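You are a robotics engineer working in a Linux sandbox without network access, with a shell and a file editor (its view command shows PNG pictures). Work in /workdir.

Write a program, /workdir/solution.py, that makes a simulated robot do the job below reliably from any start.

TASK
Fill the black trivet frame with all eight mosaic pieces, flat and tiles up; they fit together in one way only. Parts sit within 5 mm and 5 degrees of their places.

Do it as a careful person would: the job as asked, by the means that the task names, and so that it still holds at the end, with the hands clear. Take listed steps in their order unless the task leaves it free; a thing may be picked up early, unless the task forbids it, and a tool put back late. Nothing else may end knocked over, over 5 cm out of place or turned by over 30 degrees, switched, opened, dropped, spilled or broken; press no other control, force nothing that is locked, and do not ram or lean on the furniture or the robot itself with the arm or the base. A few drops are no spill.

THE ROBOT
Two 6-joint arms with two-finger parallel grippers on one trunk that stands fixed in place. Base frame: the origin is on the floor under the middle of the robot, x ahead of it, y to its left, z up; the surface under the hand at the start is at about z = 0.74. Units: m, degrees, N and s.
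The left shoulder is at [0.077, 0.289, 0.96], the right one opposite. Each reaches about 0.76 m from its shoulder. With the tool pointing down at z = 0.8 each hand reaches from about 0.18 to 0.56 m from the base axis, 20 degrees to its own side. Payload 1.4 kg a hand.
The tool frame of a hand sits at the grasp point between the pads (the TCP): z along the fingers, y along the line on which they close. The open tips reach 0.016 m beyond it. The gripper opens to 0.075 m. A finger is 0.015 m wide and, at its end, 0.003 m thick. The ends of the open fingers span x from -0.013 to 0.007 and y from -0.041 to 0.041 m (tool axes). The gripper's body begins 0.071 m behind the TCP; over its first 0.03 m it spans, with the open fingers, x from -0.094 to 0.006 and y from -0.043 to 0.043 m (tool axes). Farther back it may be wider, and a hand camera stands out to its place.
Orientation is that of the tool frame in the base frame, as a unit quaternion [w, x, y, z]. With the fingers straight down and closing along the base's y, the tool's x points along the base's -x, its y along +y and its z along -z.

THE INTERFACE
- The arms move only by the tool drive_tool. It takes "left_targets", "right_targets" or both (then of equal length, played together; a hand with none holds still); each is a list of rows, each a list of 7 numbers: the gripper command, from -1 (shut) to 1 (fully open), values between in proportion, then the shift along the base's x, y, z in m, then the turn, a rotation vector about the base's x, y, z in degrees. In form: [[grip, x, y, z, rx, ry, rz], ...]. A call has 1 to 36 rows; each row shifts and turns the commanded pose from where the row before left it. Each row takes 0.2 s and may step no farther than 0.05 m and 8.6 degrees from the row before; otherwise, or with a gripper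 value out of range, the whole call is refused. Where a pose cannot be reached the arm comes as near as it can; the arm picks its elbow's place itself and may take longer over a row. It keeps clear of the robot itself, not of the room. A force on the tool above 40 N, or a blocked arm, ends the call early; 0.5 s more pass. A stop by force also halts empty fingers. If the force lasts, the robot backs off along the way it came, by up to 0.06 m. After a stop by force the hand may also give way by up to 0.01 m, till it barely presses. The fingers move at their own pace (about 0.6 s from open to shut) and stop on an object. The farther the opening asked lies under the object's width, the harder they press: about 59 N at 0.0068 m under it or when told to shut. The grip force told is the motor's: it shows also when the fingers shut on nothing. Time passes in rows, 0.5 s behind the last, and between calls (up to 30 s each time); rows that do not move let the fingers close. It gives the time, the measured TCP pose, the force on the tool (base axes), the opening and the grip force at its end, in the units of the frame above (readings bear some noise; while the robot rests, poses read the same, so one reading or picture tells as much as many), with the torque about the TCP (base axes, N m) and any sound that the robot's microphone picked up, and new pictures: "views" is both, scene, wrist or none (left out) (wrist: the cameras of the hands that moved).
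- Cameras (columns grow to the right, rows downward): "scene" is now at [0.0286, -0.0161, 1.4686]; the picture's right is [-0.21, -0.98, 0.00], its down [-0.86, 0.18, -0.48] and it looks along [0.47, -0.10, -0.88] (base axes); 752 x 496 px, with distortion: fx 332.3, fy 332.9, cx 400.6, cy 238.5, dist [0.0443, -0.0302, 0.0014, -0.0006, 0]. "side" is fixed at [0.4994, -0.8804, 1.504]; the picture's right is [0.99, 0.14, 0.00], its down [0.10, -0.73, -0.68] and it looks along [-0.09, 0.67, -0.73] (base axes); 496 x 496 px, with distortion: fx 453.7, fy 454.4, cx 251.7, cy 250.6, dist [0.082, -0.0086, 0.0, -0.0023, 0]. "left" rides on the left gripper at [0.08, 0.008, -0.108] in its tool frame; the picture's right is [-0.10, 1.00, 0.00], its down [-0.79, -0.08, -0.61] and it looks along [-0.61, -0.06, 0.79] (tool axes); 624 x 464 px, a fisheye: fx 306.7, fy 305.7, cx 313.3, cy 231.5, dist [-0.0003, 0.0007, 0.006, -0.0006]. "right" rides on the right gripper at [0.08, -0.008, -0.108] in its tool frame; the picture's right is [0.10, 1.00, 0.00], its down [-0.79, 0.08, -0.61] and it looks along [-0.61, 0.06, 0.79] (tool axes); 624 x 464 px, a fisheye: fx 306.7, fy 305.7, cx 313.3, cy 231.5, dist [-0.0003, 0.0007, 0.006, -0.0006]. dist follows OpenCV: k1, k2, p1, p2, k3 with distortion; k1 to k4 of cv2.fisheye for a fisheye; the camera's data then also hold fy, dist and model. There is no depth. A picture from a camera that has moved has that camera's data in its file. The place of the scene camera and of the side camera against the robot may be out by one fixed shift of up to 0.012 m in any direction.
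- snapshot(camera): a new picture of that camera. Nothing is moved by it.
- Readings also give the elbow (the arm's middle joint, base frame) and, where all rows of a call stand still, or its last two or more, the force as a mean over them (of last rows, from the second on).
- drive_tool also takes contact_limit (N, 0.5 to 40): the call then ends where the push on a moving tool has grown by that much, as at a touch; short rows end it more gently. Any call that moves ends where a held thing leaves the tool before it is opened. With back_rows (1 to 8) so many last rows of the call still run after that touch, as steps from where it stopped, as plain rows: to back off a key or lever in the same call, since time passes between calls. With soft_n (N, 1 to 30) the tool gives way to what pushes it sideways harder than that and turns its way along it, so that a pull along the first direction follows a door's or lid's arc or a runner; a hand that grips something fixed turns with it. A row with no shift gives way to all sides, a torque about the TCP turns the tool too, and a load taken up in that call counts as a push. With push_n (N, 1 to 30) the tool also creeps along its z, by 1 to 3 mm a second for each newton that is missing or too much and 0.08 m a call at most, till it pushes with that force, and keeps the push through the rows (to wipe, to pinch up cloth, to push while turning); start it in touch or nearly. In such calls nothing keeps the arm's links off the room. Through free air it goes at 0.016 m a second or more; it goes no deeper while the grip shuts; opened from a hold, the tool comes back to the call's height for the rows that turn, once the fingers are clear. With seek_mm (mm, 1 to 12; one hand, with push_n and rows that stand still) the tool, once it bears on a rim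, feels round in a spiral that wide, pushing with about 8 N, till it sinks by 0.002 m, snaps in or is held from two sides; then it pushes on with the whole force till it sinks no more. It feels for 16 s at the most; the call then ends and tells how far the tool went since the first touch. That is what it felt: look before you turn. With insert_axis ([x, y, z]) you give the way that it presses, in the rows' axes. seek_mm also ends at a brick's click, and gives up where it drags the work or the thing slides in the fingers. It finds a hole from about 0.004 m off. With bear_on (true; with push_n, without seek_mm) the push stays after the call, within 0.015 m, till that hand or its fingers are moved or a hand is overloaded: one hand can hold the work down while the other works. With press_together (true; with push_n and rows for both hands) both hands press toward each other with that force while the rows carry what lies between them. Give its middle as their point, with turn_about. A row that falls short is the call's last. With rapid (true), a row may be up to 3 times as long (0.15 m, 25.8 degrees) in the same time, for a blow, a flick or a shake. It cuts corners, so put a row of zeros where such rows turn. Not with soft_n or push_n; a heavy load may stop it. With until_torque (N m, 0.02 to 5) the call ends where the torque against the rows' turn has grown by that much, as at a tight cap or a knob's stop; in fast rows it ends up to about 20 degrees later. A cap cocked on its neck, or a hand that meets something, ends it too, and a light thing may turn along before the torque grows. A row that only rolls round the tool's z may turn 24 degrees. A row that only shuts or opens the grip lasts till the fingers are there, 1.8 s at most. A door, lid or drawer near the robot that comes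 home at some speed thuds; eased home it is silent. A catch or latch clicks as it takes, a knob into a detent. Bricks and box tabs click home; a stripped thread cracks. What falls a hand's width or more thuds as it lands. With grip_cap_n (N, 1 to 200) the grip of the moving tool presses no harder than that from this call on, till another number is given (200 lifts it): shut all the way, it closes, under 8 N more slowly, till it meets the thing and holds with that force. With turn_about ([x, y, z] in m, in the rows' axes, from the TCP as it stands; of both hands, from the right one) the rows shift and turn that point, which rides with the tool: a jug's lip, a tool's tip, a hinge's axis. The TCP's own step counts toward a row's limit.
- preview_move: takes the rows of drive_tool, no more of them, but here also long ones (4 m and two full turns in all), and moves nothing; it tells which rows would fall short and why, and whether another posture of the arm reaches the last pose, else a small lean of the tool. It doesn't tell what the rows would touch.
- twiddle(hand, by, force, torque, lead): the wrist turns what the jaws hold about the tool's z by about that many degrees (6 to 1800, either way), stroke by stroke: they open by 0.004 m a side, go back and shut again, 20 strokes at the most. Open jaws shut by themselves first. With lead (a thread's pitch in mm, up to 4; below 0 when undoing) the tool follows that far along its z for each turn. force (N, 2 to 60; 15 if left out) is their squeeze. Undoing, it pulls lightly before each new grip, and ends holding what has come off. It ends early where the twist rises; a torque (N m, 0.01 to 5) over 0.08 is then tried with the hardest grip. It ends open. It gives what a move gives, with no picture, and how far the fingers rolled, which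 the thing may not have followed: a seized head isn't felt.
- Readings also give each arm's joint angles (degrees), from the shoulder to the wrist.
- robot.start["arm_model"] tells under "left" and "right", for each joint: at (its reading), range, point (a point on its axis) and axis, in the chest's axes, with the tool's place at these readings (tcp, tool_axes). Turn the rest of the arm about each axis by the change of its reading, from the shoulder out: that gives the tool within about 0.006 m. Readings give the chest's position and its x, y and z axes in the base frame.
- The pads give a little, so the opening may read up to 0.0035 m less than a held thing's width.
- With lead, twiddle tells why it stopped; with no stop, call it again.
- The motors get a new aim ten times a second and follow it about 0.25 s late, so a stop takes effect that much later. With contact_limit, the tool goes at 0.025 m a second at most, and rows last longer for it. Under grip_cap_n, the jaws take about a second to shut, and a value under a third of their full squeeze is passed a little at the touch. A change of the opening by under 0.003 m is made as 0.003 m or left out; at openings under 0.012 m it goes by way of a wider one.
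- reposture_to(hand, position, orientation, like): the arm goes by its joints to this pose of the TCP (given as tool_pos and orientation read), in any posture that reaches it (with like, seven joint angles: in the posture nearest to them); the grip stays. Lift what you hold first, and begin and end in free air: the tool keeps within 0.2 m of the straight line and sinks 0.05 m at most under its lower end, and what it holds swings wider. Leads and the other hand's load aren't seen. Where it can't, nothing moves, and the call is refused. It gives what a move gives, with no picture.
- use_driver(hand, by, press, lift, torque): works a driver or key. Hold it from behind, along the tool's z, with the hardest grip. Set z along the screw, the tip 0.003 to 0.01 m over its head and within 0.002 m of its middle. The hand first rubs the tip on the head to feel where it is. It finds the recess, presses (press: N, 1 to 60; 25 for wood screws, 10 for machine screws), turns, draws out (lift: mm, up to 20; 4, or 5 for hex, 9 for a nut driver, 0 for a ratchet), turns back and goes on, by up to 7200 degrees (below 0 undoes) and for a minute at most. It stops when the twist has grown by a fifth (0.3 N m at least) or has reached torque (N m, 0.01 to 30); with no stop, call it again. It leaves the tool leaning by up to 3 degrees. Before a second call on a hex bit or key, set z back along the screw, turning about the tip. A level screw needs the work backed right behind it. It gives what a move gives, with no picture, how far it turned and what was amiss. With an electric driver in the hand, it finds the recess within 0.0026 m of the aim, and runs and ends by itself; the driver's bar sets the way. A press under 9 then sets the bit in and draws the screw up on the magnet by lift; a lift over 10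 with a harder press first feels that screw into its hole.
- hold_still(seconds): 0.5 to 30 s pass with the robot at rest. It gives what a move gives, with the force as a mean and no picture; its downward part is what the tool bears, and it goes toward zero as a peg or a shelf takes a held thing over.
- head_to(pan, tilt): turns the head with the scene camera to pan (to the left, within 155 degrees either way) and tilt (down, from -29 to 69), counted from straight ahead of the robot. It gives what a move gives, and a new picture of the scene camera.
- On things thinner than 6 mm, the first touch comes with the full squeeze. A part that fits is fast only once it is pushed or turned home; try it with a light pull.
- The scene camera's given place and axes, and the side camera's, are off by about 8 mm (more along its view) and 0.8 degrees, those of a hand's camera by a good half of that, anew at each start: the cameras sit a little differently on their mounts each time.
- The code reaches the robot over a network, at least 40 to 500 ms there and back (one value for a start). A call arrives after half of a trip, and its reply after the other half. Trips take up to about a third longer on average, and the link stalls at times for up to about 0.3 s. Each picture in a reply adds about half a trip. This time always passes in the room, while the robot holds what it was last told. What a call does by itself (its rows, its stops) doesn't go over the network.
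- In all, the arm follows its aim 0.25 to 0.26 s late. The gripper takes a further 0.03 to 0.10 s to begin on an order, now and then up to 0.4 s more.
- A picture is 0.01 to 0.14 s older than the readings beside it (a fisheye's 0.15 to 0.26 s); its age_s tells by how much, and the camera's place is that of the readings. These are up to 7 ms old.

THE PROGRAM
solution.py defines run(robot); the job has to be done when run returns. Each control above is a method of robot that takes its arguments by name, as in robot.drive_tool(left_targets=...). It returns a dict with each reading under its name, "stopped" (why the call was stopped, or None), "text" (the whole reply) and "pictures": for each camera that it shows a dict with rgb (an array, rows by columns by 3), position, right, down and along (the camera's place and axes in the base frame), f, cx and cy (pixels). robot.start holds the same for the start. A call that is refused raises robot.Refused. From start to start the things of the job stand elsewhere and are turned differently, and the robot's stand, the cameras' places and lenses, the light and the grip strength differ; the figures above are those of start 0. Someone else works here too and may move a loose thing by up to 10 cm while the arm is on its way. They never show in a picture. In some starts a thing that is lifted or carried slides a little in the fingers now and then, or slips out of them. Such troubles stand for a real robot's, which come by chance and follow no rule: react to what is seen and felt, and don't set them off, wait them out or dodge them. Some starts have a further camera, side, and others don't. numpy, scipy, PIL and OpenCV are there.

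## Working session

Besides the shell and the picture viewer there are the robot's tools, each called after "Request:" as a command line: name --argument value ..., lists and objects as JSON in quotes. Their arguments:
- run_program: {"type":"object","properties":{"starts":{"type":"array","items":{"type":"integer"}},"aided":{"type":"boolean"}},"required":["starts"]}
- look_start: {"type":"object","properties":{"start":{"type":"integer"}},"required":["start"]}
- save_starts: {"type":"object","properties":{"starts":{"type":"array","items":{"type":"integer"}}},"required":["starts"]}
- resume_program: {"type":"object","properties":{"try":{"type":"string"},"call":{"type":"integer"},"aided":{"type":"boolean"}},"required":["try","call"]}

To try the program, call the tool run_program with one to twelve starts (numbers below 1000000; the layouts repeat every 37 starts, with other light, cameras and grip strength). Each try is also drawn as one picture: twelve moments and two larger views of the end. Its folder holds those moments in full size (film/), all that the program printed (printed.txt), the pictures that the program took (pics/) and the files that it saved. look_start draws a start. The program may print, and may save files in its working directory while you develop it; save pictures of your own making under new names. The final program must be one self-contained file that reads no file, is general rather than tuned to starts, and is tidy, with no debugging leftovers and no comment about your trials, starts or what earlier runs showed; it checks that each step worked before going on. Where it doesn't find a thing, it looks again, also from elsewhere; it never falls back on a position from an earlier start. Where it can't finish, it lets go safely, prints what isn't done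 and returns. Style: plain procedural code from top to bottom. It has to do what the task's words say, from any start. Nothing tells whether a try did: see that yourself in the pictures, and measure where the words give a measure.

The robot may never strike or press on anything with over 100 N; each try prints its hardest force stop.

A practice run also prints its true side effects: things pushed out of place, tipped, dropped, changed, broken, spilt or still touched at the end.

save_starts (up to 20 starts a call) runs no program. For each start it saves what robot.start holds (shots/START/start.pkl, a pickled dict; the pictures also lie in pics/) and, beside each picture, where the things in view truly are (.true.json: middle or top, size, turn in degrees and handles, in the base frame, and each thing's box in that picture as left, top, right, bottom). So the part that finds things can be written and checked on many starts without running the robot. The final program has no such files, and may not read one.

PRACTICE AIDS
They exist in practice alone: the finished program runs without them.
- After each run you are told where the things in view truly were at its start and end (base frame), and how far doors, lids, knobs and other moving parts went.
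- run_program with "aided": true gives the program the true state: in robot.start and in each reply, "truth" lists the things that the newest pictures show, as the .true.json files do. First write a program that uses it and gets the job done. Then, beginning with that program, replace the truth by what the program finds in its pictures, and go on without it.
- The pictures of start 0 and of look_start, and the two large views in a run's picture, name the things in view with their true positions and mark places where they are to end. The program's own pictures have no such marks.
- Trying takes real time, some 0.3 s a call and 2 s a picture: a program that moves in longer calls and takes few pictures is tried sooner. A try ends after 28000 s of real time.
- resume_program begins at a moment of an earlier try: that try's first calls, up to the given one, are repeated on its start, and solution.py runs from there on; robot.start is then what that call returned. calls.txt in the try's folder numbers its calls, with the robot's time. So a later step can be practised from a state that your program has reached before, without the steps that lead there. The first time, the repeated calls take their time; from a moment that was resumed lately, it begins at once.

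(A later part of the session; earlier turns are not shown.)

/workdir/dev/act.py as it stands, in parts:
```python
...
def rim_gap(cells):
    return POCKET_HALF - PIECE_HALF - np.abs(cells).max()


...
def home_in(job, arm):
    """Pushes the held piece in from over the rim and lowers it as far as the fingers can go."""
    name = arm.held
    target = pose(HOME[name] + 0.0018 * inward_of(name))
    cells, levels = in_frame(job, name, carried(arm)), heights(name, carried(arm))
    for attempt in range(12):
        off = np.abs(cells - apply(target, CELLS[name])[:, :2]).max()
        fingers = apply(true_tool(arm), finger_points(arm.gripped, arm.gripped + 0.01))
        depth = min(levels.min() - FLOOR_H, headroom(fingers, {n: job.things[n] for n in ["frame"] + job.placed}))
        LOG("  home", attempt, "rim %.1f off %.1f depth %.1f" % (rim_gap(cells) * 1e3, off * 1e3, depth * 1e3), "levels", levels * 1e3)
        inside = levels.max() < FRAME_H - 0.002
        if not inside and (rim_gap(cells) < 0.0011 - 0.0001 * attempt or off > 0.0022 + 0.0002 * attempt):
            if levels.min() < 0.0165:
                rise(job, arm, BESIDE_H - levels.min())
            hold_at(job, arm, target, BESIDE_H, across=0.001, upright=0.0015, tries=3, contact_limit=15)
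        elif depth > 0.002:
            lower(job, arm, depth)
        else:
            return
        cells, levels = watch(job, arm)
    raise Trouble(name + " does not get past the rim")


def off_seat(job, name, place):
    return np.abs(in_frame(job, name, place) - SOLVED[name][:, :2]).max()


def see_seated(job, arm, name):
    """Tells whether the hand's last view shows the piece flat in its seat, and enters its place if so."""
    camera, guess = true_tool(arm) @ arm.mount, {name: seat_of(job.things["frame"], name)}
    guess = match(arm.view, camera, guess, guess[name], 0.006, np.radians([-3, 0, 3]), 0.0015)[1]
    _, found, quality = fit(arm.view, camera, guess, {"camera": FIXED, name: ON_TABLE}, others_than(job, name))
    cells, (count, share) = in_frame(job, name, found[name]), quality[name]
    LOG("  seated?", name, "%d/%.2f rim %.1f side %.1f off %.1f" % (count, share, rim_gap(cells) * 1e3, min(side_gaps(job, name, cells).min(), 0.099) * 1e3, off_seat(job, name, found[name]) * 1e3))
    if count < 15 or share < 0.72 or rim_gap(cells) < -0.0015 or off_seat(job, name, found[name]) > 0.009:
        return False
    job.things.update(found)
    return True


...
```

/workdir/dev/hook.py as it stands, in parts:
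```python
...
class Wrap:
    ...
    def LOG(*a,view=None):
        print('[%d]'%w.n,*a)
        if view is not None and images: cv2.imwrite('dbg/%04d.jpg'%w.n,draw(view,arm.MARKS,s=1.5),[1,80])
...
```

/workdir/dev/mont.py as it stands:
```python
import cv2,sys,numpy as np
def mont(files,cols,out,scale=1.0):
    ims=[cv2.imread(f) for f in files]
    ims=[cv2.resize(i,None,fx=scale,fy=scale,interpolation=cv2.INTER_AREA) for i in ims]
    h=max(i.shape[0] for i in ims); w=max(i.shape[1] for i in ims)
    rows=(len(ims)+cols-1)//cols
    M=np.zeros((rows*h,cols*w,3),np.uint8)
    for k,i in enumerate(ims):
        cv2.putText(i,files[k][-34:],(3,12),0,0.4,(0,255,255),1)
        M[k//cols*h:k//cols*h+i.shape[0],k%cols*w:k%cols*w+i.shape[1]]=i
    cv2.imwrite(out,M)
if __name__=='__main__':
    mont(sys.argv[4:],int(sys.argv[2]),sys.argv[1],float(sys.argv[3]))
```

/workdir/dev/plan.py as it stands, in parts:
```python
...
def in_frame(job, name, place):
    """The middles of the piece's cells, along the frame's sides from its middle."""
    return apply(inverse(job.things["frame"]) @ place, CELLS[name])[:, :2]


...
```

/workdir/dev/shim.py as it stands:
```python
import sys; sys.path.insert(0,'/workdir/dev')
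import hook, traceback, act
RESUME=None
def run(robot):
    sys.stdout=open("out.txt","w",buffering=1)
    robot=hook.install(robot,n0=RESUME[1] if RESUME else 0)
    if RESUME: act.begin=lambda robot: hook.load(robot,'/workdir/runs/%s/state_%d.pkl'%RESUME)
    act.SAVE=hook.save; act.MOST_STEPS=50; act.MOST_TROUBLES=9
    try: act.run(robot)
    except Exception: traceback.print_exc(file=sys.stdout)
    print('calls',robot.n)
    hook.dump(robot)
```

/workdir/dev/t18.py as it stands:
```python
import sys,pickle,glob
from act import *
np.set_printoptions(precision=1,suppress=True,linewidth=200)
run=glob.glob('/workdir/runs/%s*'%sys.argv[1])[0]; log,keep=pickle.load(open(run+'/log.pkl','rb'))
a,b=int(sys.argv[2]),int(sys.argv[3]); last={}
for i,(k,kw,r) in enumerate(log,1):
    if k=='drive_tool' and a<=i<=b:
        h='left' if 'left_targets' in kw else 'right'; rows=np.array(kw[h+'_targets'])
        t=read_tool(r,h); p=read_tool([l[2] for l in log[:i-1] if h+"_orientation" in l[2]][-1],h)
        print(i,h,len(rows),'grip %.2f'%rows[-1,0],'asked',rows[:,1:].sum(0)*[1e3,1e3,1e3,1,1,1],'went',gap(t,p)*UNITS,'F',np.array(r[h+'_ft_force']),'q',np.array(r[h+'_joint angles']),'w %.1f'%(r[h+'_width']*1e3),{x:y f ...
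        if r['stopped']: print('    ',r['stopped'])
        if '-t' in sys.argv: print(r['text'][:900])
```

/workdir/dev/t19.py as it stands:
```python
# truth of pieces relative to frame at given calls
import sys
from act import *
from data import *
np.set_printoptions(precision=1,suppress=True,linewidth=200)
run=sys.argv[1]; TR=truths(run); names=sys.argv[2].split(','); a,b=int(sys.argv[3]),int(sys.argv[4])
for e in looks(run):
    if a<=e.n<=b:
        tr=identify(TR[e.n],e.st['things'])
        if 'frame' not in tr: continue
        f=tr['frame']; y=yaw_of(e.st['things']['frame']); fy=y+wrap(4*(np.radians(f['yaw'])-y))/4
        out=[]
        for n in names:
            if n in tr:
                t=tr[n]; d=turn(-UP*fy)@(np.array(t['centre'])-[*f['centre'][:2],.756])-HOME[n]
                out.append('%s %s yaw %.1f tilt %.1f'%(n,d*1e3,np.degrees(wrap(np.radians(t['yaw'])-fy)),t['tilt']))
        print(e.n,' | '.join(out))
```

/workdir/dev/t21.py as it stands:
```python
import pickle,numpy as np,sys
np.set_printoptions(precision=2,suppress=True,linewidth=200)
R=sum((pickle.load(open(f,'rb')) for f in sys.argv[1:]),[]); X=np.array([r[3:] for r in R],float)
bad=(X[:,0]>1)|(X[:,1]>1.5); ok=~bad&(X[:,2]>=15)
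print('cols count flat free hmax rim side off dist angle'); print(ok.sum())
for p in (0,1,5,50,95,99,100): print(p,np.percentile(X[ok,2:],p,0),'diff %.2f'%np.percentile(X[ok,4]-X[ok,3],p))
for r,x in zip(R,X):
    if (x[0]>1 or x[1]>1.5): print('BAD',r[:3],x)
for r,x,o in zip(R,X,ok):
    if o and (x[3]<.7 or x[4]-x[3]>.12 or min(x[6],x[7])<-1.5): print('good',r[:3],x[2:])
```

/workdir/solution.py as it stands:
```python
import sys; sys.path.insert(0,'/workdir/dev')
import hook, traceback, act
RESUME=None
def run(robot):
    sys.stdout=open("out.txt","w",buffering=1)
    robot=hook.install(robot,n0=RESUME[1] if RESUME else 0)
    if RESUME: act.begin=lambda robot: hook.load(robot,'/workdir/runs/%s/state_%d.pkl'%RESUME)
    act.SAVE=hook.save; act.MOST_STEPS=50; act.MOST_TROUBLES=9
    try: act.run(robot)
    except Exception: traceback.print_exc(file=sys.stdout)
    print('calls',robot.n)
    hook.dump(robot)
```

```bash
cd /workdir && grep -h "seated?" runs/02[3-6]_start*/out.txt | grep -v "\[ *-\?[0-9]*\. " | sed 's/.*seated? //' | awk '{split($2,a,"/"); if (a[2]<0.8 || $4<-1 || $8>3) print}' | sort -k2 | head -60; sed -n 375,392p runs/026_start8/out.txt; python - <<'E'
import cv2
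im=cv2.imread('/workdir/runs/026_start8/dbg/0323.jpg'); print(im.shape)
E
ls runs/026_start8/pics | tail -5
```

```text
yellow 36/0.93 rim 17.7 side 1.8 off 9.3
blue 45/0.69 rim -5.8 side 0.2 off 6.8
blue 47/0.76 rim 0.9 side 1.0 off 1.2
blue 47/0.78 rim 0.7 side 0.8 off 0.3
blue 47/0.79 rim 0.7 side 0.8 off 1.3
white 47/0.89 rim 4.1 side 99.0 off 3.8
blue 48/0.54 rim -5.0 side 0.2 off 6.0
blue 48/0.77 rim 0.8 side 0.6 off 1.1
white 48/0.80 rim 5.1 side 99.0 off 4.2
green 54/1.00 rim 1.8 side 0.9 off 5.6
teal 57/0.98 rim 4.2 side 0.2 off 3.9
green 59/0.83 rim 3.0 side 0.9 off 3.7
green 59/0.86 rim 1.7 side 0.4 off 3.3
green 59/0.87 rim 3.2 side -0.0 off 3.2
green 59/0.96 rim 1.8 side 0.6 off 10.4
grey 60/0.64 rim 0.3 side -0.1 off 0.7
grey 60/0.65 rim 0.7 side 0.3 off 0.9
grey 60/0.67 rim 0.2 side -0.1 off 0.8
grey 60/0.67 rim 0.4 side 0.3 off 0.9
grey 60/0.67 rim 0.7 side 0.3 off 0.8
grey 60/0.67 rim 0.8 side 0.3 off 0.9
grey 60/0.68 rim 0.6 side 0.3 off 0.9
grey 60/0.69 rim 0.1 side -0.1 off 0.9
grey 60/0.69 rim 0.6 side 0.2 off 1.0
grey 60/0.69 rim 0.9 side 0.3 off 0.9
grey 60/0.70 rim 0.1 side -0.1 off 0.9
grey 60/0.70 rim 0.1 side -0.1 off 0.9
grey 60/0.71 rim -0.2 side 0.2 off 1.2
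grey 60/0.72 rim -0.2 side 0.3 off 1.2
grey 60/0.73 rim -0.2 side 0.3 off 1.2
grey 60/0.74 rim 0.6 side -0.2 off 0.9
grey 60/0.75 rim 0.0 side -0.1 off 1.0
grey 60/0.77 rim -0.0 side -0.1 off 1.1
grey 60/0.78 rim 0.1 side 0.3 off 0.9
green 60/0.80 rim 3.1 side -0.0 off 3.3
green 60/0.83 rim 0.9 side 1.7 off 3.1
grey 60/0.86 rim 1.3 side -0.4 off 3.4
grey 60/0.91 rim 2.4 side 0.5 off 3.6
green 60/0.95 rim 1.6 side 0.5 off 3.4
teal 60/0.96 rim 2.7 side 1.1 off 3.3
blue [ 0.1  0.9  0.5 -0.   0.4 -0.5]
white [ 0.1 -0.6  0.4  0.1 -0.6 -0.2]
white [ 0.1 -1.3  0.5  0.8 -0.4 -0.1]
grey [ 0.2  0.1 -0.1 -0.3 -0.2 -0.4]
grey [ 0.2  0.1 -0.2 -0.   0.  -0.4]
white [ 0.2  0.9  1.  -0.2  0.5 -0.7]
blue [ 0.2 -0.4 10.3 -3.8 -0.3 -3.7]
grey [ 0.3  0.2 -0.3  0.2 -0.1 -0.3]
white [ 0.3  1.  -0.1 -0.6 -0.4 -0.5]
green [ 0.3 -0.6  0.2  1.4 -0.7 -0.1]
red [ 0.3 -1.   0.9 -0.2  0.1 -0.2]
red [ 0.3 -1.1  1.   0.1  0.2 -0.1]
red [ 0.3 -1.1  1.  -0.2  0.2 -0.1]
red [ 0.3 -1.1  1.1 -0.   0.7  0.1]
grey [ 0.3 -2.4 -0.5  0.1 -0.3 -0.3]
teal [ 0.4  0.3  0.3 -0.   0.5  0.6]
green [ 0.4  0.3  2.1  2.5 -2.1  0.8]
green [ 0.4 -0.6  0.3  1.5 -0.6 -0.3]
green [ 0.4 -0.9 -0.2  0.7 -0.5 -0.2]
red [ 0.4 -1.1  1.  -0.1  0.1 -0.2]
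[323]   seated? teal 60/0.95 rim 2.1 side -0.3 off 1.7
[323]   seated? orange 60/0.92 rim 26.9 side -0.3 off 0.9
[323]   seated? grey 60/0.68 rim 0.6 side 0.3 off 0.9
[323] askew grey 0.87 heights [18.3 16.2 14.1 19.2 15. ]
[323]   seated? yellow 33/1.00 rim 26.8 side -0.1 off 0.2
[323]   seated? red 52/0.92 rim 0.2 side 0.2 off 0.8
[323]   seated? blue 46/0.89 rim 1.1 side 0.2 off 1.6
--- saved at call 323 clock 662.5 placed 7
[323] plan grey right 43 lean 14 cost 5.4 direct
[325] look frame 66/0.96 white 48/1.00 green 60/0.91 teal 57/0.85 orange 58/0.90 yellow 33/0.96 red 31/0.80 blue 29/0.97 grey 60/0.90
[325] plan grey right 43 lean 14 cost 5.5 direct
[327] look frame 62/0.57 white 48/1.00 green 60/0.90 teal 57/0.88 orange 60/0.95 yellow 33/0.96 red 36/0.85 blue 31/0.96 grey 58/0.80
[327]   pick miss [  3.4   1.9 -34.3   2.8   1.6   0.4]
[332]   at grasp [ 1.3  1.2 -3.2 -0.2  0.6  0. ]
Trouble: missed the grip on grey
--- saved at call 335 clock 688.0 placed 7
[337] look frame 80/0.83 white 43/1.00 green 59/0.94 teal 56/0.95 orange 60/0.91 yellow 33/1.00 red 53/0.88 blue 45/0.94 grey 60/0.84
[337]   seated? white 43/1.00 rim 0.1 side 0.0 off 0.9
(696, 936, 3)
383_right.png
385_right.json
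385_right.png
387_right.json
387_right.png
```

View /workdir/runs/026_start8/dbg/0323.jpg

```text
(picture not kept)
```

```bash
cd /workdir && ls /tmp/*.pkl 2>/dev/null; cat dev/data.py | head -50; ls runs | tr '\n' ' '
```

```text
/tmp/a.pkl
/tmp/b.pkl
import pickle,glob,os,json,copy,cv2,numpy as np
from types import SimpleNamespace
def looks(run):
    """yield (call, hand, reach, job, picture, truth) for each kept look"""
    run=glob.glob('/workdir/runs/%s*'%run)[0]
    log,keep=pickle.load(open(run+'/log.pkl','rb'))
    fs=[f for f in sorted(glob.glob(run+'/pics/*.png'),key=lambda f:int(os.path.basename(f).split('_')[0])) if f.endswith(('left.png','right.png')) and not os.path.basename(f).startswith('000')]
    js=[json.load(open(f[:-3]+'json')) for f in fs]; k=0; out=[]
    for n,hand,reach,st,pic in keep:
        while not(fs[k].endswith(hand+'.png') and np.allclose(js[k]['position'],pic['position'],atol=2e-4)): k+=1
        out.append(SimpleNamespace(n=n,hand=hand,reach=reach,st=st,pic=pic,file=fs[k])); k+=1
    return out
def picture(e): return {**e.pic,'rgb':cv2.imread(e.file)[...,::-1].copy()}
def job_of(e):
    p=picture(e)
    job=SimpleNamespace(robot=SimpleNamespace(snapshot=lambda camera:{'pictures':{camera:p}}),**copy.deepcopy(e.st))
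    for t in list(job.things.values())+[a.hold for a in job.arms.values() if a.hold is not None]:
        u,_,w=np.linalg.svd(t[:3,:3]); t[:3,:3]=u@w
    return job
def truths(run):
    run=glob.glob('/workdir/runs/%s*'%run)[0]
    log,keep=pickle.load(open(run+'/log.pkl','rb')); n0=keep[0][0]-1-[i for i,l in enumerate(log) if l[0]=='snapshot' and np.allclose(list(l[2]['pictures'].values())[0]['position'],keep[0][4]['position'])][-1]
    return {i+1+n0:l[2].get('truth') for i,l in enumerate(log)}
SIZE={'frame':(173,173),'yellow':(51,51),'white':(51,77),'blue':(77,51),'teal':(77,77),'grey':(51,77),'green':(77,77),'orange':(77,77),'red':(77,77)}
def identify(truth,est):
    """name -> truth entry, for estimated poses"""
    out={}
    for n,T in est.items():
        c=[(np.linalg.norm(np.array(t['centre'][:2])-T[:2,3])+.03*abs((np.radians(t['yaw'])-np.arctan2(T[1,0],T[0,0])+np.pi)%(2*np.pi)-np.pi)*(n!='frame'),i) for i,t in enumerate(truth or []) if 'size' in t and t['name'] in('mosaic piece','trivet frame') and tuple(int(round(s*1000)) for s in t['size'][:2])==SIZE[n]]
        if c and min(c)[0]<.04: out[n]=truth[min(c)[1]]
    return out
def errors(truth,est,eye):
    """errors (radial, tangential, z in mm, yaw, est tilt, true tilt) after aligning the map on the things that are not held"""
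    tr=identify(truth,est); wrap=lambda a:(a+np.pi)%(2*np.pi)-np.pi
    ns=list(tr)
    if not ns: return {}
    P=np.array([est[n][:3,3]+est[n][:3,2]*(.0075 if n=='frame' else .008) for n in ns]); Q=np.array([tr[n]['centre'] for n in ns],float)
    Q[:,2]=[.7475 if n=='frame' else (tr[n]['centre'][2]+np.mean(tr[n]['foot_top_z'])*(tr[n]['tilt']==0))/(1+(tr[n]['tilt']==0)) for n in ns]
    dy=np.array([wrap((np.radians(tr[n]['yaw'])-np.arctan2(est[n][1,0],est[n][0,0]))*(4 if n=='frame' else 1))/(4 if n=='frame' else 1) for n in ns])
    return ns,P,Q,dy,tr
def rel_errors(truth,est,eye,target,refs):
    r=errors(truth,est,eye)
    if not r or target not in r[0]: return None
    ns,P,Q,dy,tr=r; m=np.array([n!=target for n in ns]); ref=np.array([n in refs and n!=target for n in ns])
    if not ref.any(): return None
    p,q=P[m,:2]-P[m,:2].mean(0),Q[m,:2]-Q[m,:2].mean(0); L=.06**2
    a=((p[:,0]*q[:,1]-p[:,1]*q[:,0]).sum()+L*dy[m].sum())/((p*p).sum()+L*m.sum())
    R=np.array([[np.cos(a),-np.sin(a)],[np.sin(a),np.cos(a)]]); E=P[:,:2]@R.T-Q[:,:2]; i=ns.index(target)
    e=E[i]-E[ref].mean(0); o=P[i,:2]-eye[:2]; o/=np.linalg.norm(o)
    return np.array([e@o*1e3,(o[0]*e[1]-o[1]*e[0])*1e3,(P[i,2]-Q[i,2])*1e3,np.degrees(a-dy[i]),np.degrees(np.arccos(min(1,est[target][2,2]))),tr[target]['tilt']])
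003_start11 004_start0 005_start0 006_start9 007_start9 008_start9 009_start9 010_start9 011_start9 012_start9 013_start0 013_start11 013_start13 014_start28 014_start32 015_start28 016_start28 016_start32 016_start33 016_start36 017_start28 017_start36 018_start28 018_start36 019_start28 020_start28 021_start36 022_start36 023_start11 023_start28 023_start33 023_start36 024_start36 025_start1 025_start2 025_start3 025_start4 025_start5 025_start6 026_start10 026_start12 026_start13 026_start14 026_start15 026_start16 026_start17 026_start18 026_start5 026_start7 026_start8 026_start9 
```

```bash
cd /workdir/dev && nproc && (for r in 023_start36 024_start36 026_start8 026_start13 026_start16 025_start2 025_start3 026_start12 023_start33 026_start7 026_start10 026_start14; do echo $r; done | xargs -P 6 -I{} sh -c 'OMP_NUM_THREADS=1 python t20.py /tmp/s_{}.pkl {} 2>&1 | tail -2'); python t21.py /tmp/a.pkl /tmp/b.pkl /tmp/s_*.pkl 2>&1 | cut -c1-170 | head -120
```

```text
2
cols count flat free hmax rim side off dist angle
1467
0 [ 15.     0.2    0.49   4.3  -15.41  -2.81   0.17  10.77   1.8 ] diff -0.43
1 [17.    0.7   0.75  5.95 -0.68 -1.14  0.27 14.61  6.22] diff -0.22
5 [29.    0.82  0.82  7.06 -0.34 -0.42  0.54 16.71 14.31] diff -0.09
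50 [51.    0.95  0.96  8.55  1.03  0.03  1.42 20.72 36.36] diff 0.00
95 [60.    1.    1.   14.46 27.9   0.85  2.75 25.28 54.77] diff 0.08
99 [  60.      1.      1.     19.14   28.7  1013.49    3.65   26.9    60.26] diff 0.18
100 [  60.      1.      1.     26.4    28.97 1030.21   16.41   29.18   64.8 ] diff 0.69
BAD ('023_start36', 253, 'yellow') [ 9.    4.   36.    0.42  0.97 15.   23.67 -1.49  3.79 21.83 38.97]
BAD ('023_start36', 255, 'yellow') [ 9.    4.   36.    0.38  0.92 13.68 19.14  0.35  7.86 17.22 38.55]
BAD ('023_start36', 424, 'blue') [ 6.    3.   48.    0.59  0.92 14.97 -5.49  0.14  6.49 20.37 34.05]
BAD ('023_start36', 426, 'blue') [ 6.    3.   47.    0.56  0.87 18.22 -6.13  0.26  7.13 23.04 35.41]
BAD ('023_start36', 438, 'blue') [ 6.    3.   48.    0.61  0.88 19.38 -6.27  0.11  7.27 23.18 35.64]
BAD ('023_start36', 440, 'blue') [ 6.    3.   47.    0.6   0.93 14.77 -6.53  0.41  7.53 23.28 35.53]
BAD ('023_start36', 452, 'blue') [ 5.    3.   48.    0.77  0.89 16.53 -3.78  1.05  4.78 19.73 20.76]
BAD ('023_start36', 454, 'blue') [ 5.    3.   48.    0.62  0.87 16.3  -5.71  0.26  6.71 23.17 34.95]
BAD ('023_start11', 45, 'white') [  16.      1.     29.      0.33    0.91   19.6    -9.67 1024.67   10.67   30.95   54.87]
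BAD ('023_start36', 253, 'yellow') [ 9.    4.   36.    0.43  0.97 14.99 23.66 -1.5   3.79 21.83 38.96]
BAD ('023_start36', 255, 'yellow') [ 9.    4.   36.    0.36  0.92 13.73 18.96  0.19  8.04 17.23 38.55]
BAD ('023_start36', 424, 'blue') [ 6.    3.   48.    0.59  0.92 14.91 -5.5   0.14  6.5  20.37 34.02]
BAD ('023_start36', 426, 'blue') [ 6.    3.   47.    0.6   0.88 17.18 -6.16  0.27  7.16 23.04 35.4 ]
BAD ('023_start36', 438, 'blue') [ 6.    3.   48.    0.59  0.9  19.47 -6.28  0.16  7.28 23.19 35.65]
BAD ('023_start36', 440, 'blue') [ 6.    3.   47.    0.59  0.93 14.78 -6.52  0.43  7.52 23.29 35.53]
BAD ('023_start36', 452, 'blue') [ 5.    3.   48.    0.77  0.91 16.5  -3.78  1.05  4.78 19.73 20.76]
BAD ('023_start36', 454, 'blue') [ 5.    3.   48.    0.62  0.87 16.33 -5.68  0.19  6.68 23.17 34.95]
BAD ('024_start36', 426, 'blue') [ 6.    3.   45.    0.69  0.94 15.66 -5.84  0.23  6.84 22.19 36.76]
BAD ('024_start36', 428, 'blue') [ 6.    3.   48.    0.54  0.92 14.32 -5.03  0.24  6.03 17.76 38.46]
BAD ('024_start36', 430, 'blue') [ 6.    3.   48.    0.78  0.88 19.2  -4.09  1.09  5.09 20.6  21.53]
BAD ('024_start36', 432, 'blue') [ 6.    3.   48.    0.62  0.85 15.1  -4.95  0.81  5.95 18.2  24.45]
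good ('023_start36', 452, 'green') [15.    0.96  0.93  9.49  1.22 -1.7   1.59 18.6   7.34]
good ('023_start11', 59, 'white') [  45.      0.2     0.85    8.94  -15.41 1018.93   16.41   29.18   55.09]
good ('023_start11', 61, 'white') [  38.      0.28    0.96    9.34  -15.02 1030.21   16.21   27.85   63.09]
good ('023_start28', 288, 'orange') [60.    0.95  0.96  8.15 24.32 -1.56  2.68 18.03 33.19]
good ('023_start28', 288, 'teal') [36.    0.74  0.87 10.76  5.72 -2.09  5.45 15.68 15.78]
good ('023_start28', 288, 'grey') [29.    0.88  0.86  8.54  2.94 -2.05  2.47 15.71 16.18]
good ('023_start28', 316, 'orange') [52.    0.93  0.94  8.27 26.59 -2.17  1.8  16.48 28.7 ]
good ('023_start28', 316, 'teal') [60.    0.98  0.91 10.47  0.81 -2.18  2.27 19.61 42.53]
good ('023_start28', 316, 'green') [28.    0.89  0.87 11.29  1.01 -2.4   2.37 17.83 35.87]
good ('023_start33', 301, 'blue') [48.    0.7   0.93 14.47  2.32  0.58  1.58 21.75 27.28]
good ('023_start33', 306, 'red') [60.    0.81  0.94 11.51 -0.77  0.25  1.77 18.68 32.13]
good ('023_start33', 322, 'blue') [48.    0.75  0.9  12.92  1.89  0.34  1.64 21.4  26.21]
good ('023_start33', 325, 'grey') [46.    0.9   0.9   8.01  1.07 -2.08  0.33 18.67 47.86]
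good ('023_start33', 328, 'red') [54.    0.81  0.94 10.51 -0.52  0.12  1.52 22.44 29.64]
good ('023_start33', 328, 'blue') [48.    0.65  0.88 14.18  1.85  0.36  1.72 21.81 26.54]
good ('023_start33', 53, 'white') [  48.      0.82    0.99   10.      2.72 1012.31    4.09   18.06   57.26]
good ('023_start33', 301, 'blue') [48.    0.75  0.93 14.49  2.26  0.53  1.6  21.74 27.29]
good ('023_start33', 306, 'red') [60.    0.81  0.94 11.51 -0.77  0.25  1.77 18.68 32.13]
good ('023_start33', 322, 'blue') [48.    0.73  0.91 13.77  1.88  0.36  1.63 21.39 26.22]
good ('023_start33', 328, 'red') [54.    0.81  0.94 10.57 -0.53  0.12  1.53 22.45 29.63]
good ('023_start33', 328, 'blue') [48.    0.69  0.88 14.28  1.83  0.34  1.73 21.81 26.53]
good ('023_start36', 452, 'green') [15.    0.96  0.91 10.58  1.26 -1.71  1.6  18.6   7.34]
good ('025_start3', 179, 'green') [15.    0.9   1.   12.84  1.71 -1.69  3.06 25.32 47.07]
good ('025_start3', 248, 'green') [34.    0.89  0.93  8.93 -0.53 -2.26  4.14 24.31 44.26]
good ('026_start10', 217, 'teal') [35.    0.8   0.94 10.11  2.5  -2.21  2.23 15.82 23.2 ]
good ('026_start13', 242, 'green') [24.    0.76  0.99 12.17  1.5  -0.52  0.97 18.2  31.81]
good ('026_start13', 335, 'red') [23.    0.71  0.88 10.59  0.45 -1.09  3.03 16.83 15.87]
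good ('026_start13', 337, 'grey') [60.    0.64  0.8  12.47  0.28 -0.05  0.72 20.32 28.59]
good ('026_start13', 339, 'grey') [60.    0.67  0.83 16.76  0.22 -0.06  0.78 20.38 28.35]
good ('026_start13', 343, 'grey') [60.    0.69  0.88 12.57  0.08 -0.06  0.93 20.39 29.38]
good ('026_start13', 347, 'grey') [60.    0.7   0.86 19.11  0.11 -0.12  0.9  20.31 28.49]
good ('026_start13', 349, 'grey') [60.    0.7   0.89 15.33  0.08 -0.11  0.93 20.31 28.53]
good ('026_start16', 170, 'white') [48.    1.    1.    7.92  0.48 -1.74  1.31 23.84 49.84]
good ('026_start8', 303, 'orange') [60.    1.    1.    7.77 26.99 -2.81  0.75 21.62 42.96]
good ('026_start8', 305, 'grey') [60.    0.68  0.83 12.3   0.7   0.29  0.85 20.86 30.19]
good ('026_start8', 307, 'grey') [60.    0.67  0.85 19.36  0.38  0.29  0.85 20.8  29.98]
good ('026_start8', 311, 'grey') [60.    0.67  0.81 13.87  0.81  0.31  0.87 20.8  30.72]
good ('026_start8', 313, 'grey') [60.    0.69  0.89 19.44  0.57  0.21  1.02 20.87 30.33]
good ('026_start8', 317, 'grey') [60.    0.69  0.86 19.7   0.89  0.26  0.87 21.09 30.65]
good ('026_start8', 319, 'grey') [60.    0.65  0.91 19.88  0.68  0.31  0.89 20.98 30.45]
good ('026_start8', 323, 'grey') [60.    0.68  0.87 19.23  0.59  0.29  0.89 20.87 31.33]
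good ('026_start8', 327, 'red') [36.    0.58  0.86  8.86  0.01 -0.15  1.57 16.22 14.32]
good ('026_start8', 339, 'grey') [60.    0.71  0.87 14.75 -0.23  0.24  1.23 20.9  30.6 ]
good ('026_start8', 341, 'grey') [60.    0.72  0.9  15.23 -0.22  0.27  1.22 20.89 30.55]
good ('026_start8', 343, 'blue') [46.    0.83  0.96  6.11  1.13  0.13  1.33 21.48 33.14]
good ('026_start8', 343, 'grey') [60.    0.73  0.9  15.06 -0.16  0.29  1.16 20.9  30.6 ]
```

```bash
cd /workdir && sed -n 252,330p runs/026_start13/out.txt | cut -c1-200
```

```text
[242]   seated? red 60/0.84 rim 1.9 side 0.4 off 2.6
--- saved at call 242 clock 465.1 placed 7
[242] plan blue right 36 lean 5 cost 2.8 direct
[246] look blue 48/0.94
[246] plan blue right 43 lean 14 cost 3.2 direct
[248] look blue 48/0.97
[248]   pick miss [  0.9   1.6 -27.6   0.4   0.   -0.4]
[250]   at grasp [ 0.7 -0.6 -0.3  0.1 -0.1 -0.4]
[253] held blue 42/0.95 [ 0.   0.2 -0.1  0.2 -0.5  0.3]
[253] look 
[255] held blue 42/0.91 [-0.2 -0.   0.5  0.2 -0.3  0.2]
[255] look frame 34/0.44 white 47/1.00 green 60/0.95 teal 54/0.87 orange 60/0.97 grey 9/0.98 yellow 11/1.00 red 7/0.71
[255]   enter 0 free 4.5 of 3.4 off [ 1.9  0.2 35.1 -0.8 -0.6 -0.6] levels [35.1 35.3 35.6 35.2]
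[257] held blue 42/0.94 [-0.2 -0.2  0.4  0.4 -0.3  0. ]
[257] look frame 34/0.53 white 46/1.00 green 60/0.91 teal 49/0.91 orange 58/0.95 grey 7/0.85 yellow 15/1.00 red 8/1.00
[257]   enter 1 free 4.4 of 3.4 off [ 2.4  0.3 18.4 -1.1 -0.5 -0.5] levels [18.5 18.7 18.9 18.4]
[257]   home 0 rim -6.5 off 9.3 depth 3.6 levels [18.5 18.7 18.9 18.4]
[261] held blue 42/0.94 [-0.3 -0.1  0.6  0.3 -0.3 -0.1]
[261] look frame 28/0.50 white 43/0.99 green 60/0.96 teal 56/0.93 orange 50/0.91 grey 13/1.00 yellow 22/1.00 red 8/0.69
[261]   home 1 rim 0.0 off 2.8 depth 2.4 levels [16.2 16.4 16.7 16.4]
[266] held blue 42/0.90 [ 0.2  0.1 -0.3 -0.2  0.1  0.2]
[266] look frame 27/0.52 white 43/1.00 green 60/0.95 teal 56/0.94 orange 50/0.95 grey 14/0.80 yellow 20/1.00 red 6/0.97
[266]   home 2 rim 0.3 off 2.5 depth 4.7 levels [18.5 18.7 18.9 19. ]
[270] held blue 42/0.91 [ 0.1 -0.   0.   0.2  0.1 -0.1]
[270] look frame 27/0.52 white 43/1.00 green 60/0.94 teal 56/0.92 orange 50/0.97 grey 14/0.80 yellow 20/1.00 red 6/0.67
[270]   home 3 rim 0.4 off 2.4 depth 4.5 levels [18.3 18.5 18.7 18.6]
[274] held blue 42/0.91 [-0.2 -0.   0.4  0.1 -0.3 -0.1]
[274] look frame 16/0.88 white 43/1.00 green 60/0.94 teal 56/0.93 orange 50/0.95 grey 14/0.76 yellow 21/1.00 red 7/0.71
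[274]   home 4 rim 0.0 off 2.8 depth 3.8 levels [16.8 17.3 17.8 17.8]
[278] held blue 42/0.89 [ 0.   0.1 -0.1 -0.2 -0.   0.1]
[278] look frame 15/0.93 white 43/1.00 green 60/0.93 teal 56/0.90 orange 51/1.00 grey 14/0.72 yellow 20/1.00 red 6/0.83
[278]   home 5 rim 0.0 off 2.8 depth 5.6 levels [19.  19.3 19.6 19.7]
[282] held blue 42/0.94 [ 0.1  0.  -0.1 -0.   0.1 -0.1]
[282] look frame 15/0.93 white 43/1.00 green 60/0.92 teal 56/0.94 orange 50/0.98 grey 14/0.75 yellow 20/1.00 red 7/0.71
[282]   home 6 rim 0.1 off 2.7 depth 3.8 levels [17.5 17.7 17.8 17.8]
[286] held blue 42/0.92 [-0.   0.1  0.  -0.2 -0.1 -0.1]
[286] look frame 15/0.93 white 43/1.00 green 60/0.93 teal 56/0.91 orange 50/0.96 grey 14/0.70 yellow 20/1.00 red 7/0.80
[286]   home 7 rim 0.2 off 2.6 depth 4.7 levels [18.2 18.5 18.7 18.8]
[290] held blue 42/0.93 [-0.1 -0.2  0.3  0.4 -0.1  0. ]
[290] look frame 14/1.00 white 43/1.00 green 60/0.96 teal 56/0.90 orange 50/0.93 grey 14/0.78 yellow 21/1.00 red 7/0.86
[290]   home 8 rim -0.0 off 2.8 depth 3.9 levels [17.1 17.5 17.9 17.8]
[294] held blue 42/0.91 [ 0.1 -0.  -0.3 -0.   0.1  0.1]
[294] look frame 15/0.93 white 43/1.00 green 60/0.93 teal 56/0.90 orange 50/0.97 grey 14/0.81 yellow 21/0.95 red 6/0.67
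[294]   home 9 rim 0.2 off 2.6 depth 4.0 levels [17.6 17.9 18.2 18.1]
[298] held blue 42/0.90 [-0.1 -0.1  0.1  0.1 -0.1 -0. ]
[298] look frame 14/1.00 white 43/1.00 green 60/0.92 teal 56/0.96 orange 50/0.94 grey 14/0.73 yellow 21/1.00 red 6/0.67
[298]   home 10 rim 0.0 off 2.8 depth 4.1 levels [17.3 17.8 18.2 18.1]
[302] held blue 42/0.93 [ 0.2  0.1 -0.4 -0.3  0.1  0. ]
[302] look frame 15/0.93 white 43/1.00 green 60/0.93 teal 56/0.90 orange 50/0.98 grey 14/0.72 yellow 20/1.00 red 6/0.83
[302]   home 11 rim 0.2 off 2.6 depth 4.8 levels [18.2 18.5 18.7 18.9]
[304] held blue 42/0.93 [-0.4 -0.1  0.7  0.1 -0.4 -0.1]
[304] look frame 15/0.93 white 43/1.00 green 60/0.95 teal 56/0.95 orange 50/0.97 grey 14/0.69 yellow 21/1.00 red 7/0.71
Trouble: blue does not get past the rim
--- saved at call 304 clock 565.5 placed 7
[306] held blue 42/0.92 [ 0.5  0.1 -1.  -0.4  0.6  0.1]
[306] look frame 36/0.91 white 48/1.00 green 54/0.90 teal 29/0.91 orange 58/0.98 grey 3/0.55 yellow 32/0.98 red 42/0.98
[308]   set down [-0.3 -0.3 -0.3 -0.1]
[311] look frame 34/0.93 white 48/1.00 green 53/0.91 teal 28/0.89 orange 55/0.98 grey 2/1.00 yellow 32/1.00 red 37/0.98 blue 48/0.92
--- saved at call 311 clock 581.1 placed 7
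[311] plan blue right 37 lean 14 cost 2.2 direct
[313] look frame 43/0.92 white 48/1.00 green 60/0.94 teal 51/0.93 orange 60/0.97 grey 19/0.90 yellow 36/1.00 red 58/0.93 blue 48/0.91
[313] plan blue right 37 lean 14 cost 2.2 direct
[315] look frame 37/0.92 white 48/0.98 green 53/0.84 teal 27/0.91 orange 55/0.96 grey 1/0.76 yellow 30/1.00 red 41/0.95 blue 44/0.94
[315]   pick miss [  0.   -1.  -25.3  -0.2   0.2  -0.1]
[318]   at grasp [-0.1  0.6 -0.1  0.  -0.   0. ]
[321] held blue 31/0.97 [ 0.2 -0.2 -0.   0.5 -0.1 -0.4]
[321] look frame 37/0.92 white 48/0.99 green 52/0.82 teal 24/0.93 orange 52/0.96 grey 0/0.00 yellow 29/1.00 red 38/0.96
[323] held blue 31/0.95 [-0.1  0.1  0.   0.1 -0.2  0.2]
[323] look frame 31/0.84 white 45/1.00 green 60/0.99 teal 60/0.99 orange 56/0.98 grey 36/0.81 yellow 34/1.00 red 24/0.98
[323]   enter 0 free 4.6 of 4.1 off [ 0.5  0.1 36.2 -0.2  0.1  0.2] levels [36.3 36.2 36.2 36.1]
[325] held blue 30/0.94 [-0.1  0.   0.1 -0.2 -0.1  0.1]
[325] look frame 15/0.87 white 46/1.00 green 60/0.97 teal 60/0.97 orange 56/0.98 grey 30/0.86 yellow 36/1.00 red 26/0.93
[325]   enter 1 free 4.7 of 4.0 off [ 0.7  0.1 19.4  0.  -0.2  0.1] levels [19.3 19.4 19.5 19.5]
[325]   home 0 rim -1.8 off 4.6 depth 4.6 levels [19.3 19.4 19.5 19.5]
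[328] held blue 31/0.97 [ 0.5 -0.  -0.5  0.3  0.3 -0.1]
[328] look frame 17/0.88 white 44/1.00 green 60/0.96 teal 60/0.98 orange 50/0.94 grey 37/0.81 yellow 36/1.00 red 28/0.93
[328]   home 1 rim 2.4 off 1.1 depth 3.2 levels [18.7 18.5 18.2 18. ]
[330] held blue 30/0.96 [ 0.  -0.  -0.1 -0.   0.   0. ]
[330] look frame 17/0.88 white 44/1.00 green 60/0.96 teal 60/0.95 orange 50/0.94 grey 37/0.84 yellow 36/1.00 red 28/0.93
```

```bash
cd /workdir && python dev/mont.py /tmp/m.jpg 2 0.9 runs/026_start13/dbg/0274.jpg runs/026_start13/dbg/0328.jpg; cd dev; python t18.py 026_start13 258 275 | cut -c1-200
```

```text
258 right 4 grip -1.00 asked [-10.5   5.5   0.9   1.2   0.6   0.7] went [-7.5  4.  -0.9  0.6  0.   0.5] F [ 7.1  1.6 -1.7] q [25.4 59.7  0.  59.1 49.  94.  17.6] w 49.9 {'contact_limit': 15}
259 right 2 grip -1.00 asked [-1.2  0.4  0.9  0.3  0.3 -0. ] went [-0.1  0.7  2.4  0.3  0.4  0. ] F [ 1.5  1.1 -1. ] q [25.4 59.6  0.  58.8 49.5 93.6 17.6] w 50.1 {'contact_limit': 15}
260 right 2 grip -1.00 asked [-1.2 -0.1 -0.8  0.1  0.1 -0.1] went [-1.2 -0.3 -2.4  0.   0.   0. ] F [ 7.5  3.2 -2.3] q [25.4 59.5  0.  59.6 48.8 93.6 17.6] w 49.9 {'contact_limit': 15}
262 right 2 grip -1.00 asked [ 0.  -0.   2.8  0.  -0.   0. ] went [-0.2  0.4  1.8  0.   0.   0. ] F [ 0.9 -1.2 -1.8] q [25.4 59.4  0.  59.3 49.2 93.6 17.7] w 49.9 {}
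263 right 2 grip -1.00 asked [ 0.3  0.4 -1.8 -0.1  0.1  0.1] went [0.2 0.2 0.4 0.1 0.  0.1] F [-3.1 -1.4 -1. ] q [25.4 59.5  0.  59.1 49.4 93.6 17.7] w 50.1 {'contact_limit': 15}
264 right 2 grip -1.00 asked [-1.8  0.3  0.2  0.3  0.4 -0.1] went [-0.5 -0.1 -0.8  0.   0.1 -0.1] F [ 3.8  1.1 -0.5] q [25.4 59.4  0.  59.3 49.2 93.4 17.7] w 49.9 {'contact_limit': 15}
265 right 2 grip -1.00 asked [-1.2  0.3  0.8  0.3  0.2 -0.1] went [ 0.  -0.1  0.3  0.4  0.  -0.3] F [-2.4 -1.  -0.5] q [25.3 59.2  0.  59.7 49.  93.2 17.9] w 49.9 {'contact_limit': 15}
267 right 2 grip -1.00 asked [ 2.8 -0.7 -1.7 -0.7 -0.6  0.2] went [-0.1  0.4  0.1 -0.2 -0.   0.1] F [-8.7 -4.8  0.7] q [25.4 59.4  0.  59.4 49.2 93.4 17.9] w 49.9 {'contact_limit': 15}
268 right 2 grip -1.00 asked [-1.5  0.1 -0.   0.1  0.3  0.1] went [-0.1  0.2 -0.7  0.1 -0.1  0. ] F [ 3.6  0.4 -1.3] q [25.4 59.3  0.  59.8 48.8 93.4 17.9] w 49.9 {'contact_limit': 15}
269 right 2 grip -1.00 asked [-1.5 -0.1  0.5  0.   0.3  0.1] went [ 0.   0.   0.7  0.  -0.1 -0. ] F [ 6.8  2.7 -1.9] q [25.4 59.1  0.  60.  48.6 93.3 17.9] w 49.9 {'contact_limit': 15}
271 right 2 grip -1.00 asked [ 2.9  0.3 -0.1  0.1 -0.8 -0.1] went [ 0.1  0.3  1.  -0.1  0.1  0.1] F [ 2.1 -0.1 -0.1] q [25.4 59.2  0.  59.4 49.2 93.4 17.9] w 49.9 {'contact_limit': 15}
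272 right 2 grip -1.00 asked [-1.6 -0.1 -0.4  0.2  0.2  0. ] went [ 0.  -0.2 -2.2  0.1 -0.2  0. ] F [ 5.9  0.7 -0.8] q [25.4 59.1  0.  60.1 48.4 93.4 17.9] w 49.9 {'contact_limit': 15}
273 right 2 grip -1.00 asked [-1.4  0.   1.1  0.2  0.3  0. ] went [ 0.  -0.5  0.4  0.4 -0.2 -0.1] F [ 7.8  2.9 -1.7] q [25.3 58.6  0.  61.1 47.6 93.2 17.9] w 49.9 {'contact_limit': 15}
275 right 2 grip -1.00 asked [ 3.  -0.3 -0.5 -0.3 -0.3 -0.1] went [ 0.4 -0.1  2.4 -0.2  0.3 -0. ] F [ 3.1  1.8 -0.1] q [25.3 58.9  0.  59.9 48.8 93.3 17.8] w 49.9 {'contact_limit': 15}
```

View /tmp/m.jpg

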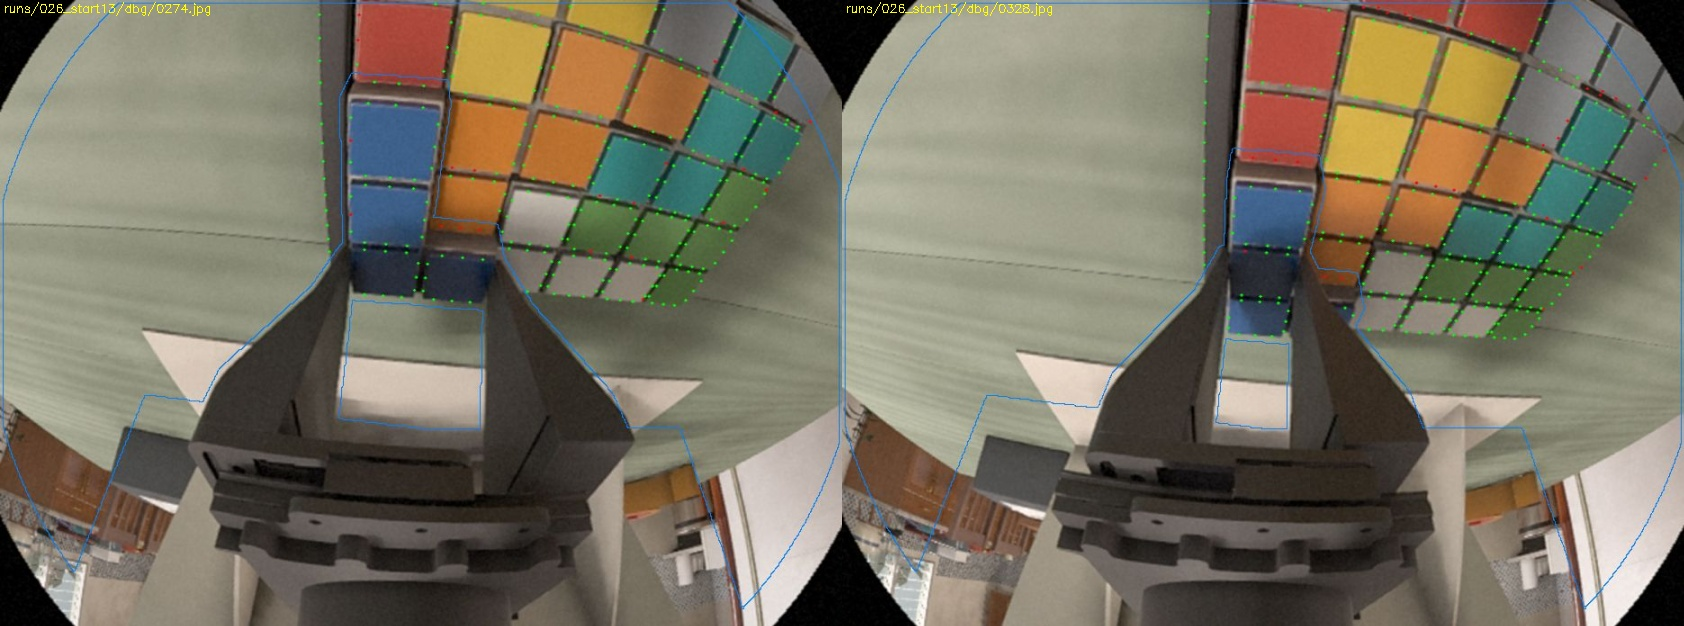

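```bash
cd /workdir/dev; python t19.py 026_start13 frame,blue,red,orange,white 255 280 | cut -c1-220
```

```text
Traceback (most recent call last):
  File "/workdir/dev/t19.py", line 15, in <module>
    t=tr[n]; d=turn(-UP*fy)@(np.array(t['centre'])-[*f['centre'][:2],.756])-HOME[n]
                                                                            ~~~~^^^
KeyError: 'frame'
```

```bash
cd /workdir/dev; python t19.py 026_start13 blue,red,orange,white,yellow 255 280 | cut -c1-260; python t19.py 026_start13 blue,red,orange,white,yellow 323 334 | cut -c1-260; cat t19.py
```

```text
255 red [-3.  -0.8  0. ] yaw -1.0 tilt 0.0 | orange [-2.4 -0.2  0. ] yaw 1.0 tilt 0.0 | white [-1.8 -0.2  0. ] yaw 1.0 tilt 0.0 | yellow [-3.7 -1.1  0. ] yaw 1.0 tilt 0.0
257 red [-3.  -0.8  0. ] yaw -1.0 tilt 0.0 | orange [-2.4 -0.2  0. ] yaw 1.0 tilt 0.0 | white [-1.8 -0.2  0. ] yaw 1.0 tilt 0.0 | yellow [-3.7 -1.1  0. ] yaw 1.0 tilt 0.0
261 red [-0. -2.  0.] yaw -0.0 tilt 0.0 | orange [ 0.6 -0.3  0. ] yaw -0.0 tilt 0.0 | white [-0.8 -1.3  0. ] yaw 1.0 tilt 0.0 | yellow [-0.7 -1.3  0. ] yaw -0.0 tilt 0.0
266 red [-0. -2.  0.] yaw -0.0 tilt 0.0 | orange [ 0.6 -1.3  0. ] yaw -0.0 tilt 0.0 | white [-0.8 -1.3  0. ] yaw 1.0 tilt 0.0 | yellow [-0.7 -1.3  0. ] yaw -0.0 tilt 0.0
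270 red [-0. -2.  0.] yaw -0.0 tilt 0.0 | orange [ 0.6 -1.3  0. ] yaw -0.0 tilt 0.0 | white [-0.8 -1.3  0. ] yaw 1.0 tilt 0.0 | yellow [-0.7 -1.3  0. ] yaw -0.0 tilt 0.0
274 red [-0. -2.  0.] yaw 0.0 tilt 0.0 | orange [ 0.6 -1.3  0. ] yaw 0.0 tilt 0.0 | white [-0.8 -1.3  0. ] yaw 1.0 tilt 0.0 | yellow [-0.7 -1.3  0. ] yaw 0.0 tilt 0.0
278 red [-0. -2.  0.] yaw 0.0 tilt 0.0 | orange [ 0.6 -1.3  0. ] yaw 0.0 tilt 0.0 | white [-0.9 -2.3  0. ] yaw 1.0 tilt 0.0 | yellow [-0.7 -1.3  0. ] yaw 0.0 tilt 0.0
323 red [-0. -2.  0.] yaw -0.0 tilt 0.0 | orange [ 0.5 -2.3  0. ] yaw -0.0 tilt 0.0 | white [-0.9 -2.3  0. ] yaw 1.0 tilt 0.0 | yellow [ 0.3 -1.3  0. ] yaw 1.0 tilt 0.0
325 red [-0. -2.  0.] yaw 0.0 tilt 0.0 | orange [ 0.5 -2.3  0. ] yaw 0.0 tilt 0.0 | white [-0.9 -2.3  0. ] yaw 1.0 tilt 0.0 | yellow [ 0.3 -1.3  0. ] yaw 1.0 tilt 0.0
328 red [-0. -2.  0.] yaw 0.0 tilt 0.0 | orange [ 0.5 -2.3  0. ] yaw 0.0 tilt 0.0 | white [-0.9 -2.3  0. ] yaw 1.0 tilt 0.0 | yellow [ 0.3 -1.3  0. ] yaw 1.0 tilt 0.0
330 red [-0. -2.  0.] yaw -0.0 tilt 0.0 | orange [ 0.5 -2.3  0. ] yaw -0.0 tilt 0.0 | white [-0.9 -2.3  0. ] yaw 1.0 tilt 0.0 | yellow [ 0.3 -1.3  0. ] yaw 1.0 tilt 0.0
332 red [-0. -2.  0.] yaw 0.0 tilt 0.0 | orange [ 0.5 -2.3  0. ] yaw 0.0 tilt 0.0 | white [-0.9 -2.3  0. ] yaw 1.0 tilt 0.0 | yellow [ 0.3 -1.3  0. ] yaw 1.0 tilt 0.0
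# truth of pieces relative to frame at given calls
import sys
from act import *
from data import *
np.set_printoptions(precision=1,suppress=True,linewidth=200)
run=sys.argv[1]; TR=truths(run); names=sys.argv[2].split(','); a,b=int(sys.argv[3]),int(sys.argv[4])
for e in looks(run):
    if a<=e.n<=b:
        tr=identify(TR[e.n],e.st['things'])
        if 'frame' not in tr: continue
        f=tr['frame']; y=yaw_of(e.st['things']['frame']); fy=y+wrap(4*(np.radians(f['yaw'])-y))/4
        out=[]
        for n in names:
            if n in tr:
                t=tr[n]; d=turn(-UP*fy)@(np.array(t['centre'])-[*f['centre'][:2],.756])-HOME[n]
                out.append('%s %s yaw %.1f tilt %.1f'%(n,d*1e3,np.degrees(wrap(np.radians(t['yaw'])-fy)),t['tilt']))
        print(e.n,' | '.join(out))
```

```bash
cd /workdir && cp -r dev/act.py dev/old/act_ctx6.py && python - <<'E'
p='/workdir/dev/act.py'; s=open(p).read()
s=s.replace("""        inside = levels.max() < FRAME_H - 0.002
        if not inside and (rim_gap(cells) < 0.0011 - 0.0001 * attempt or off > 0.0022 + 0.0002 * attempt):
""","""        inside, grace = levels.max() < FRAME_H - 0.002, 0.0003 * max(attempt - 2, 0)
        if not inside and (rim_gap(cells) < 0.0011 - grace or off > 0.0025 + grace):
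""")
s=s.replace("""    cells, (count, share) = in_frame(job, name, found[name]), quality[name]
    LOG("  seated?\"""","""    cells, off, (count, share) = in_frame(job, name, found[name]), off_seat(job, name, found[name]), quality[name]
    LOG("  seated?\"""")
s=s.replace("""    if count < 15 or share < 0.72 or rim_gap(cells) < -0.0015 or off_seat(job, name, found[name]) > 0.009:
""","""    if count < 15 or share < (0.55 if off < 0.003 else 0.72) or rim_gap(cells) < -0.0015 or off > 0.009:
""")
open(p,'w').write(s)
E
grep -h "mount" runs/02[3-6]*/out.txt | awk '{print $NF}' | sort -n | head -8; grep -h "Trouble" runs/02[3-6]*/out.txt | sed 's/\(red\|blue\|green\|grey\|white\|teal\|orange\|yellow\)/X/' | sort | uniq -c; cat > /tmp/ok.py <<'E'
E
cp dev/shim.py solution.py
```

```text
0.77
0.79
0.81
0.81
0.83
0.86
0.88
0.89
      3 Trouble: X does not get past the rim
      6 Trouble: X is no longer where it was
      4 Trouble: X slipped out of the fingers
      4 Trouble: lost sight of X
      7 Trouble: lost sight of frame
      3 Trouble: missed the grip on X
      1 Trouble: the right arm does not reach
```

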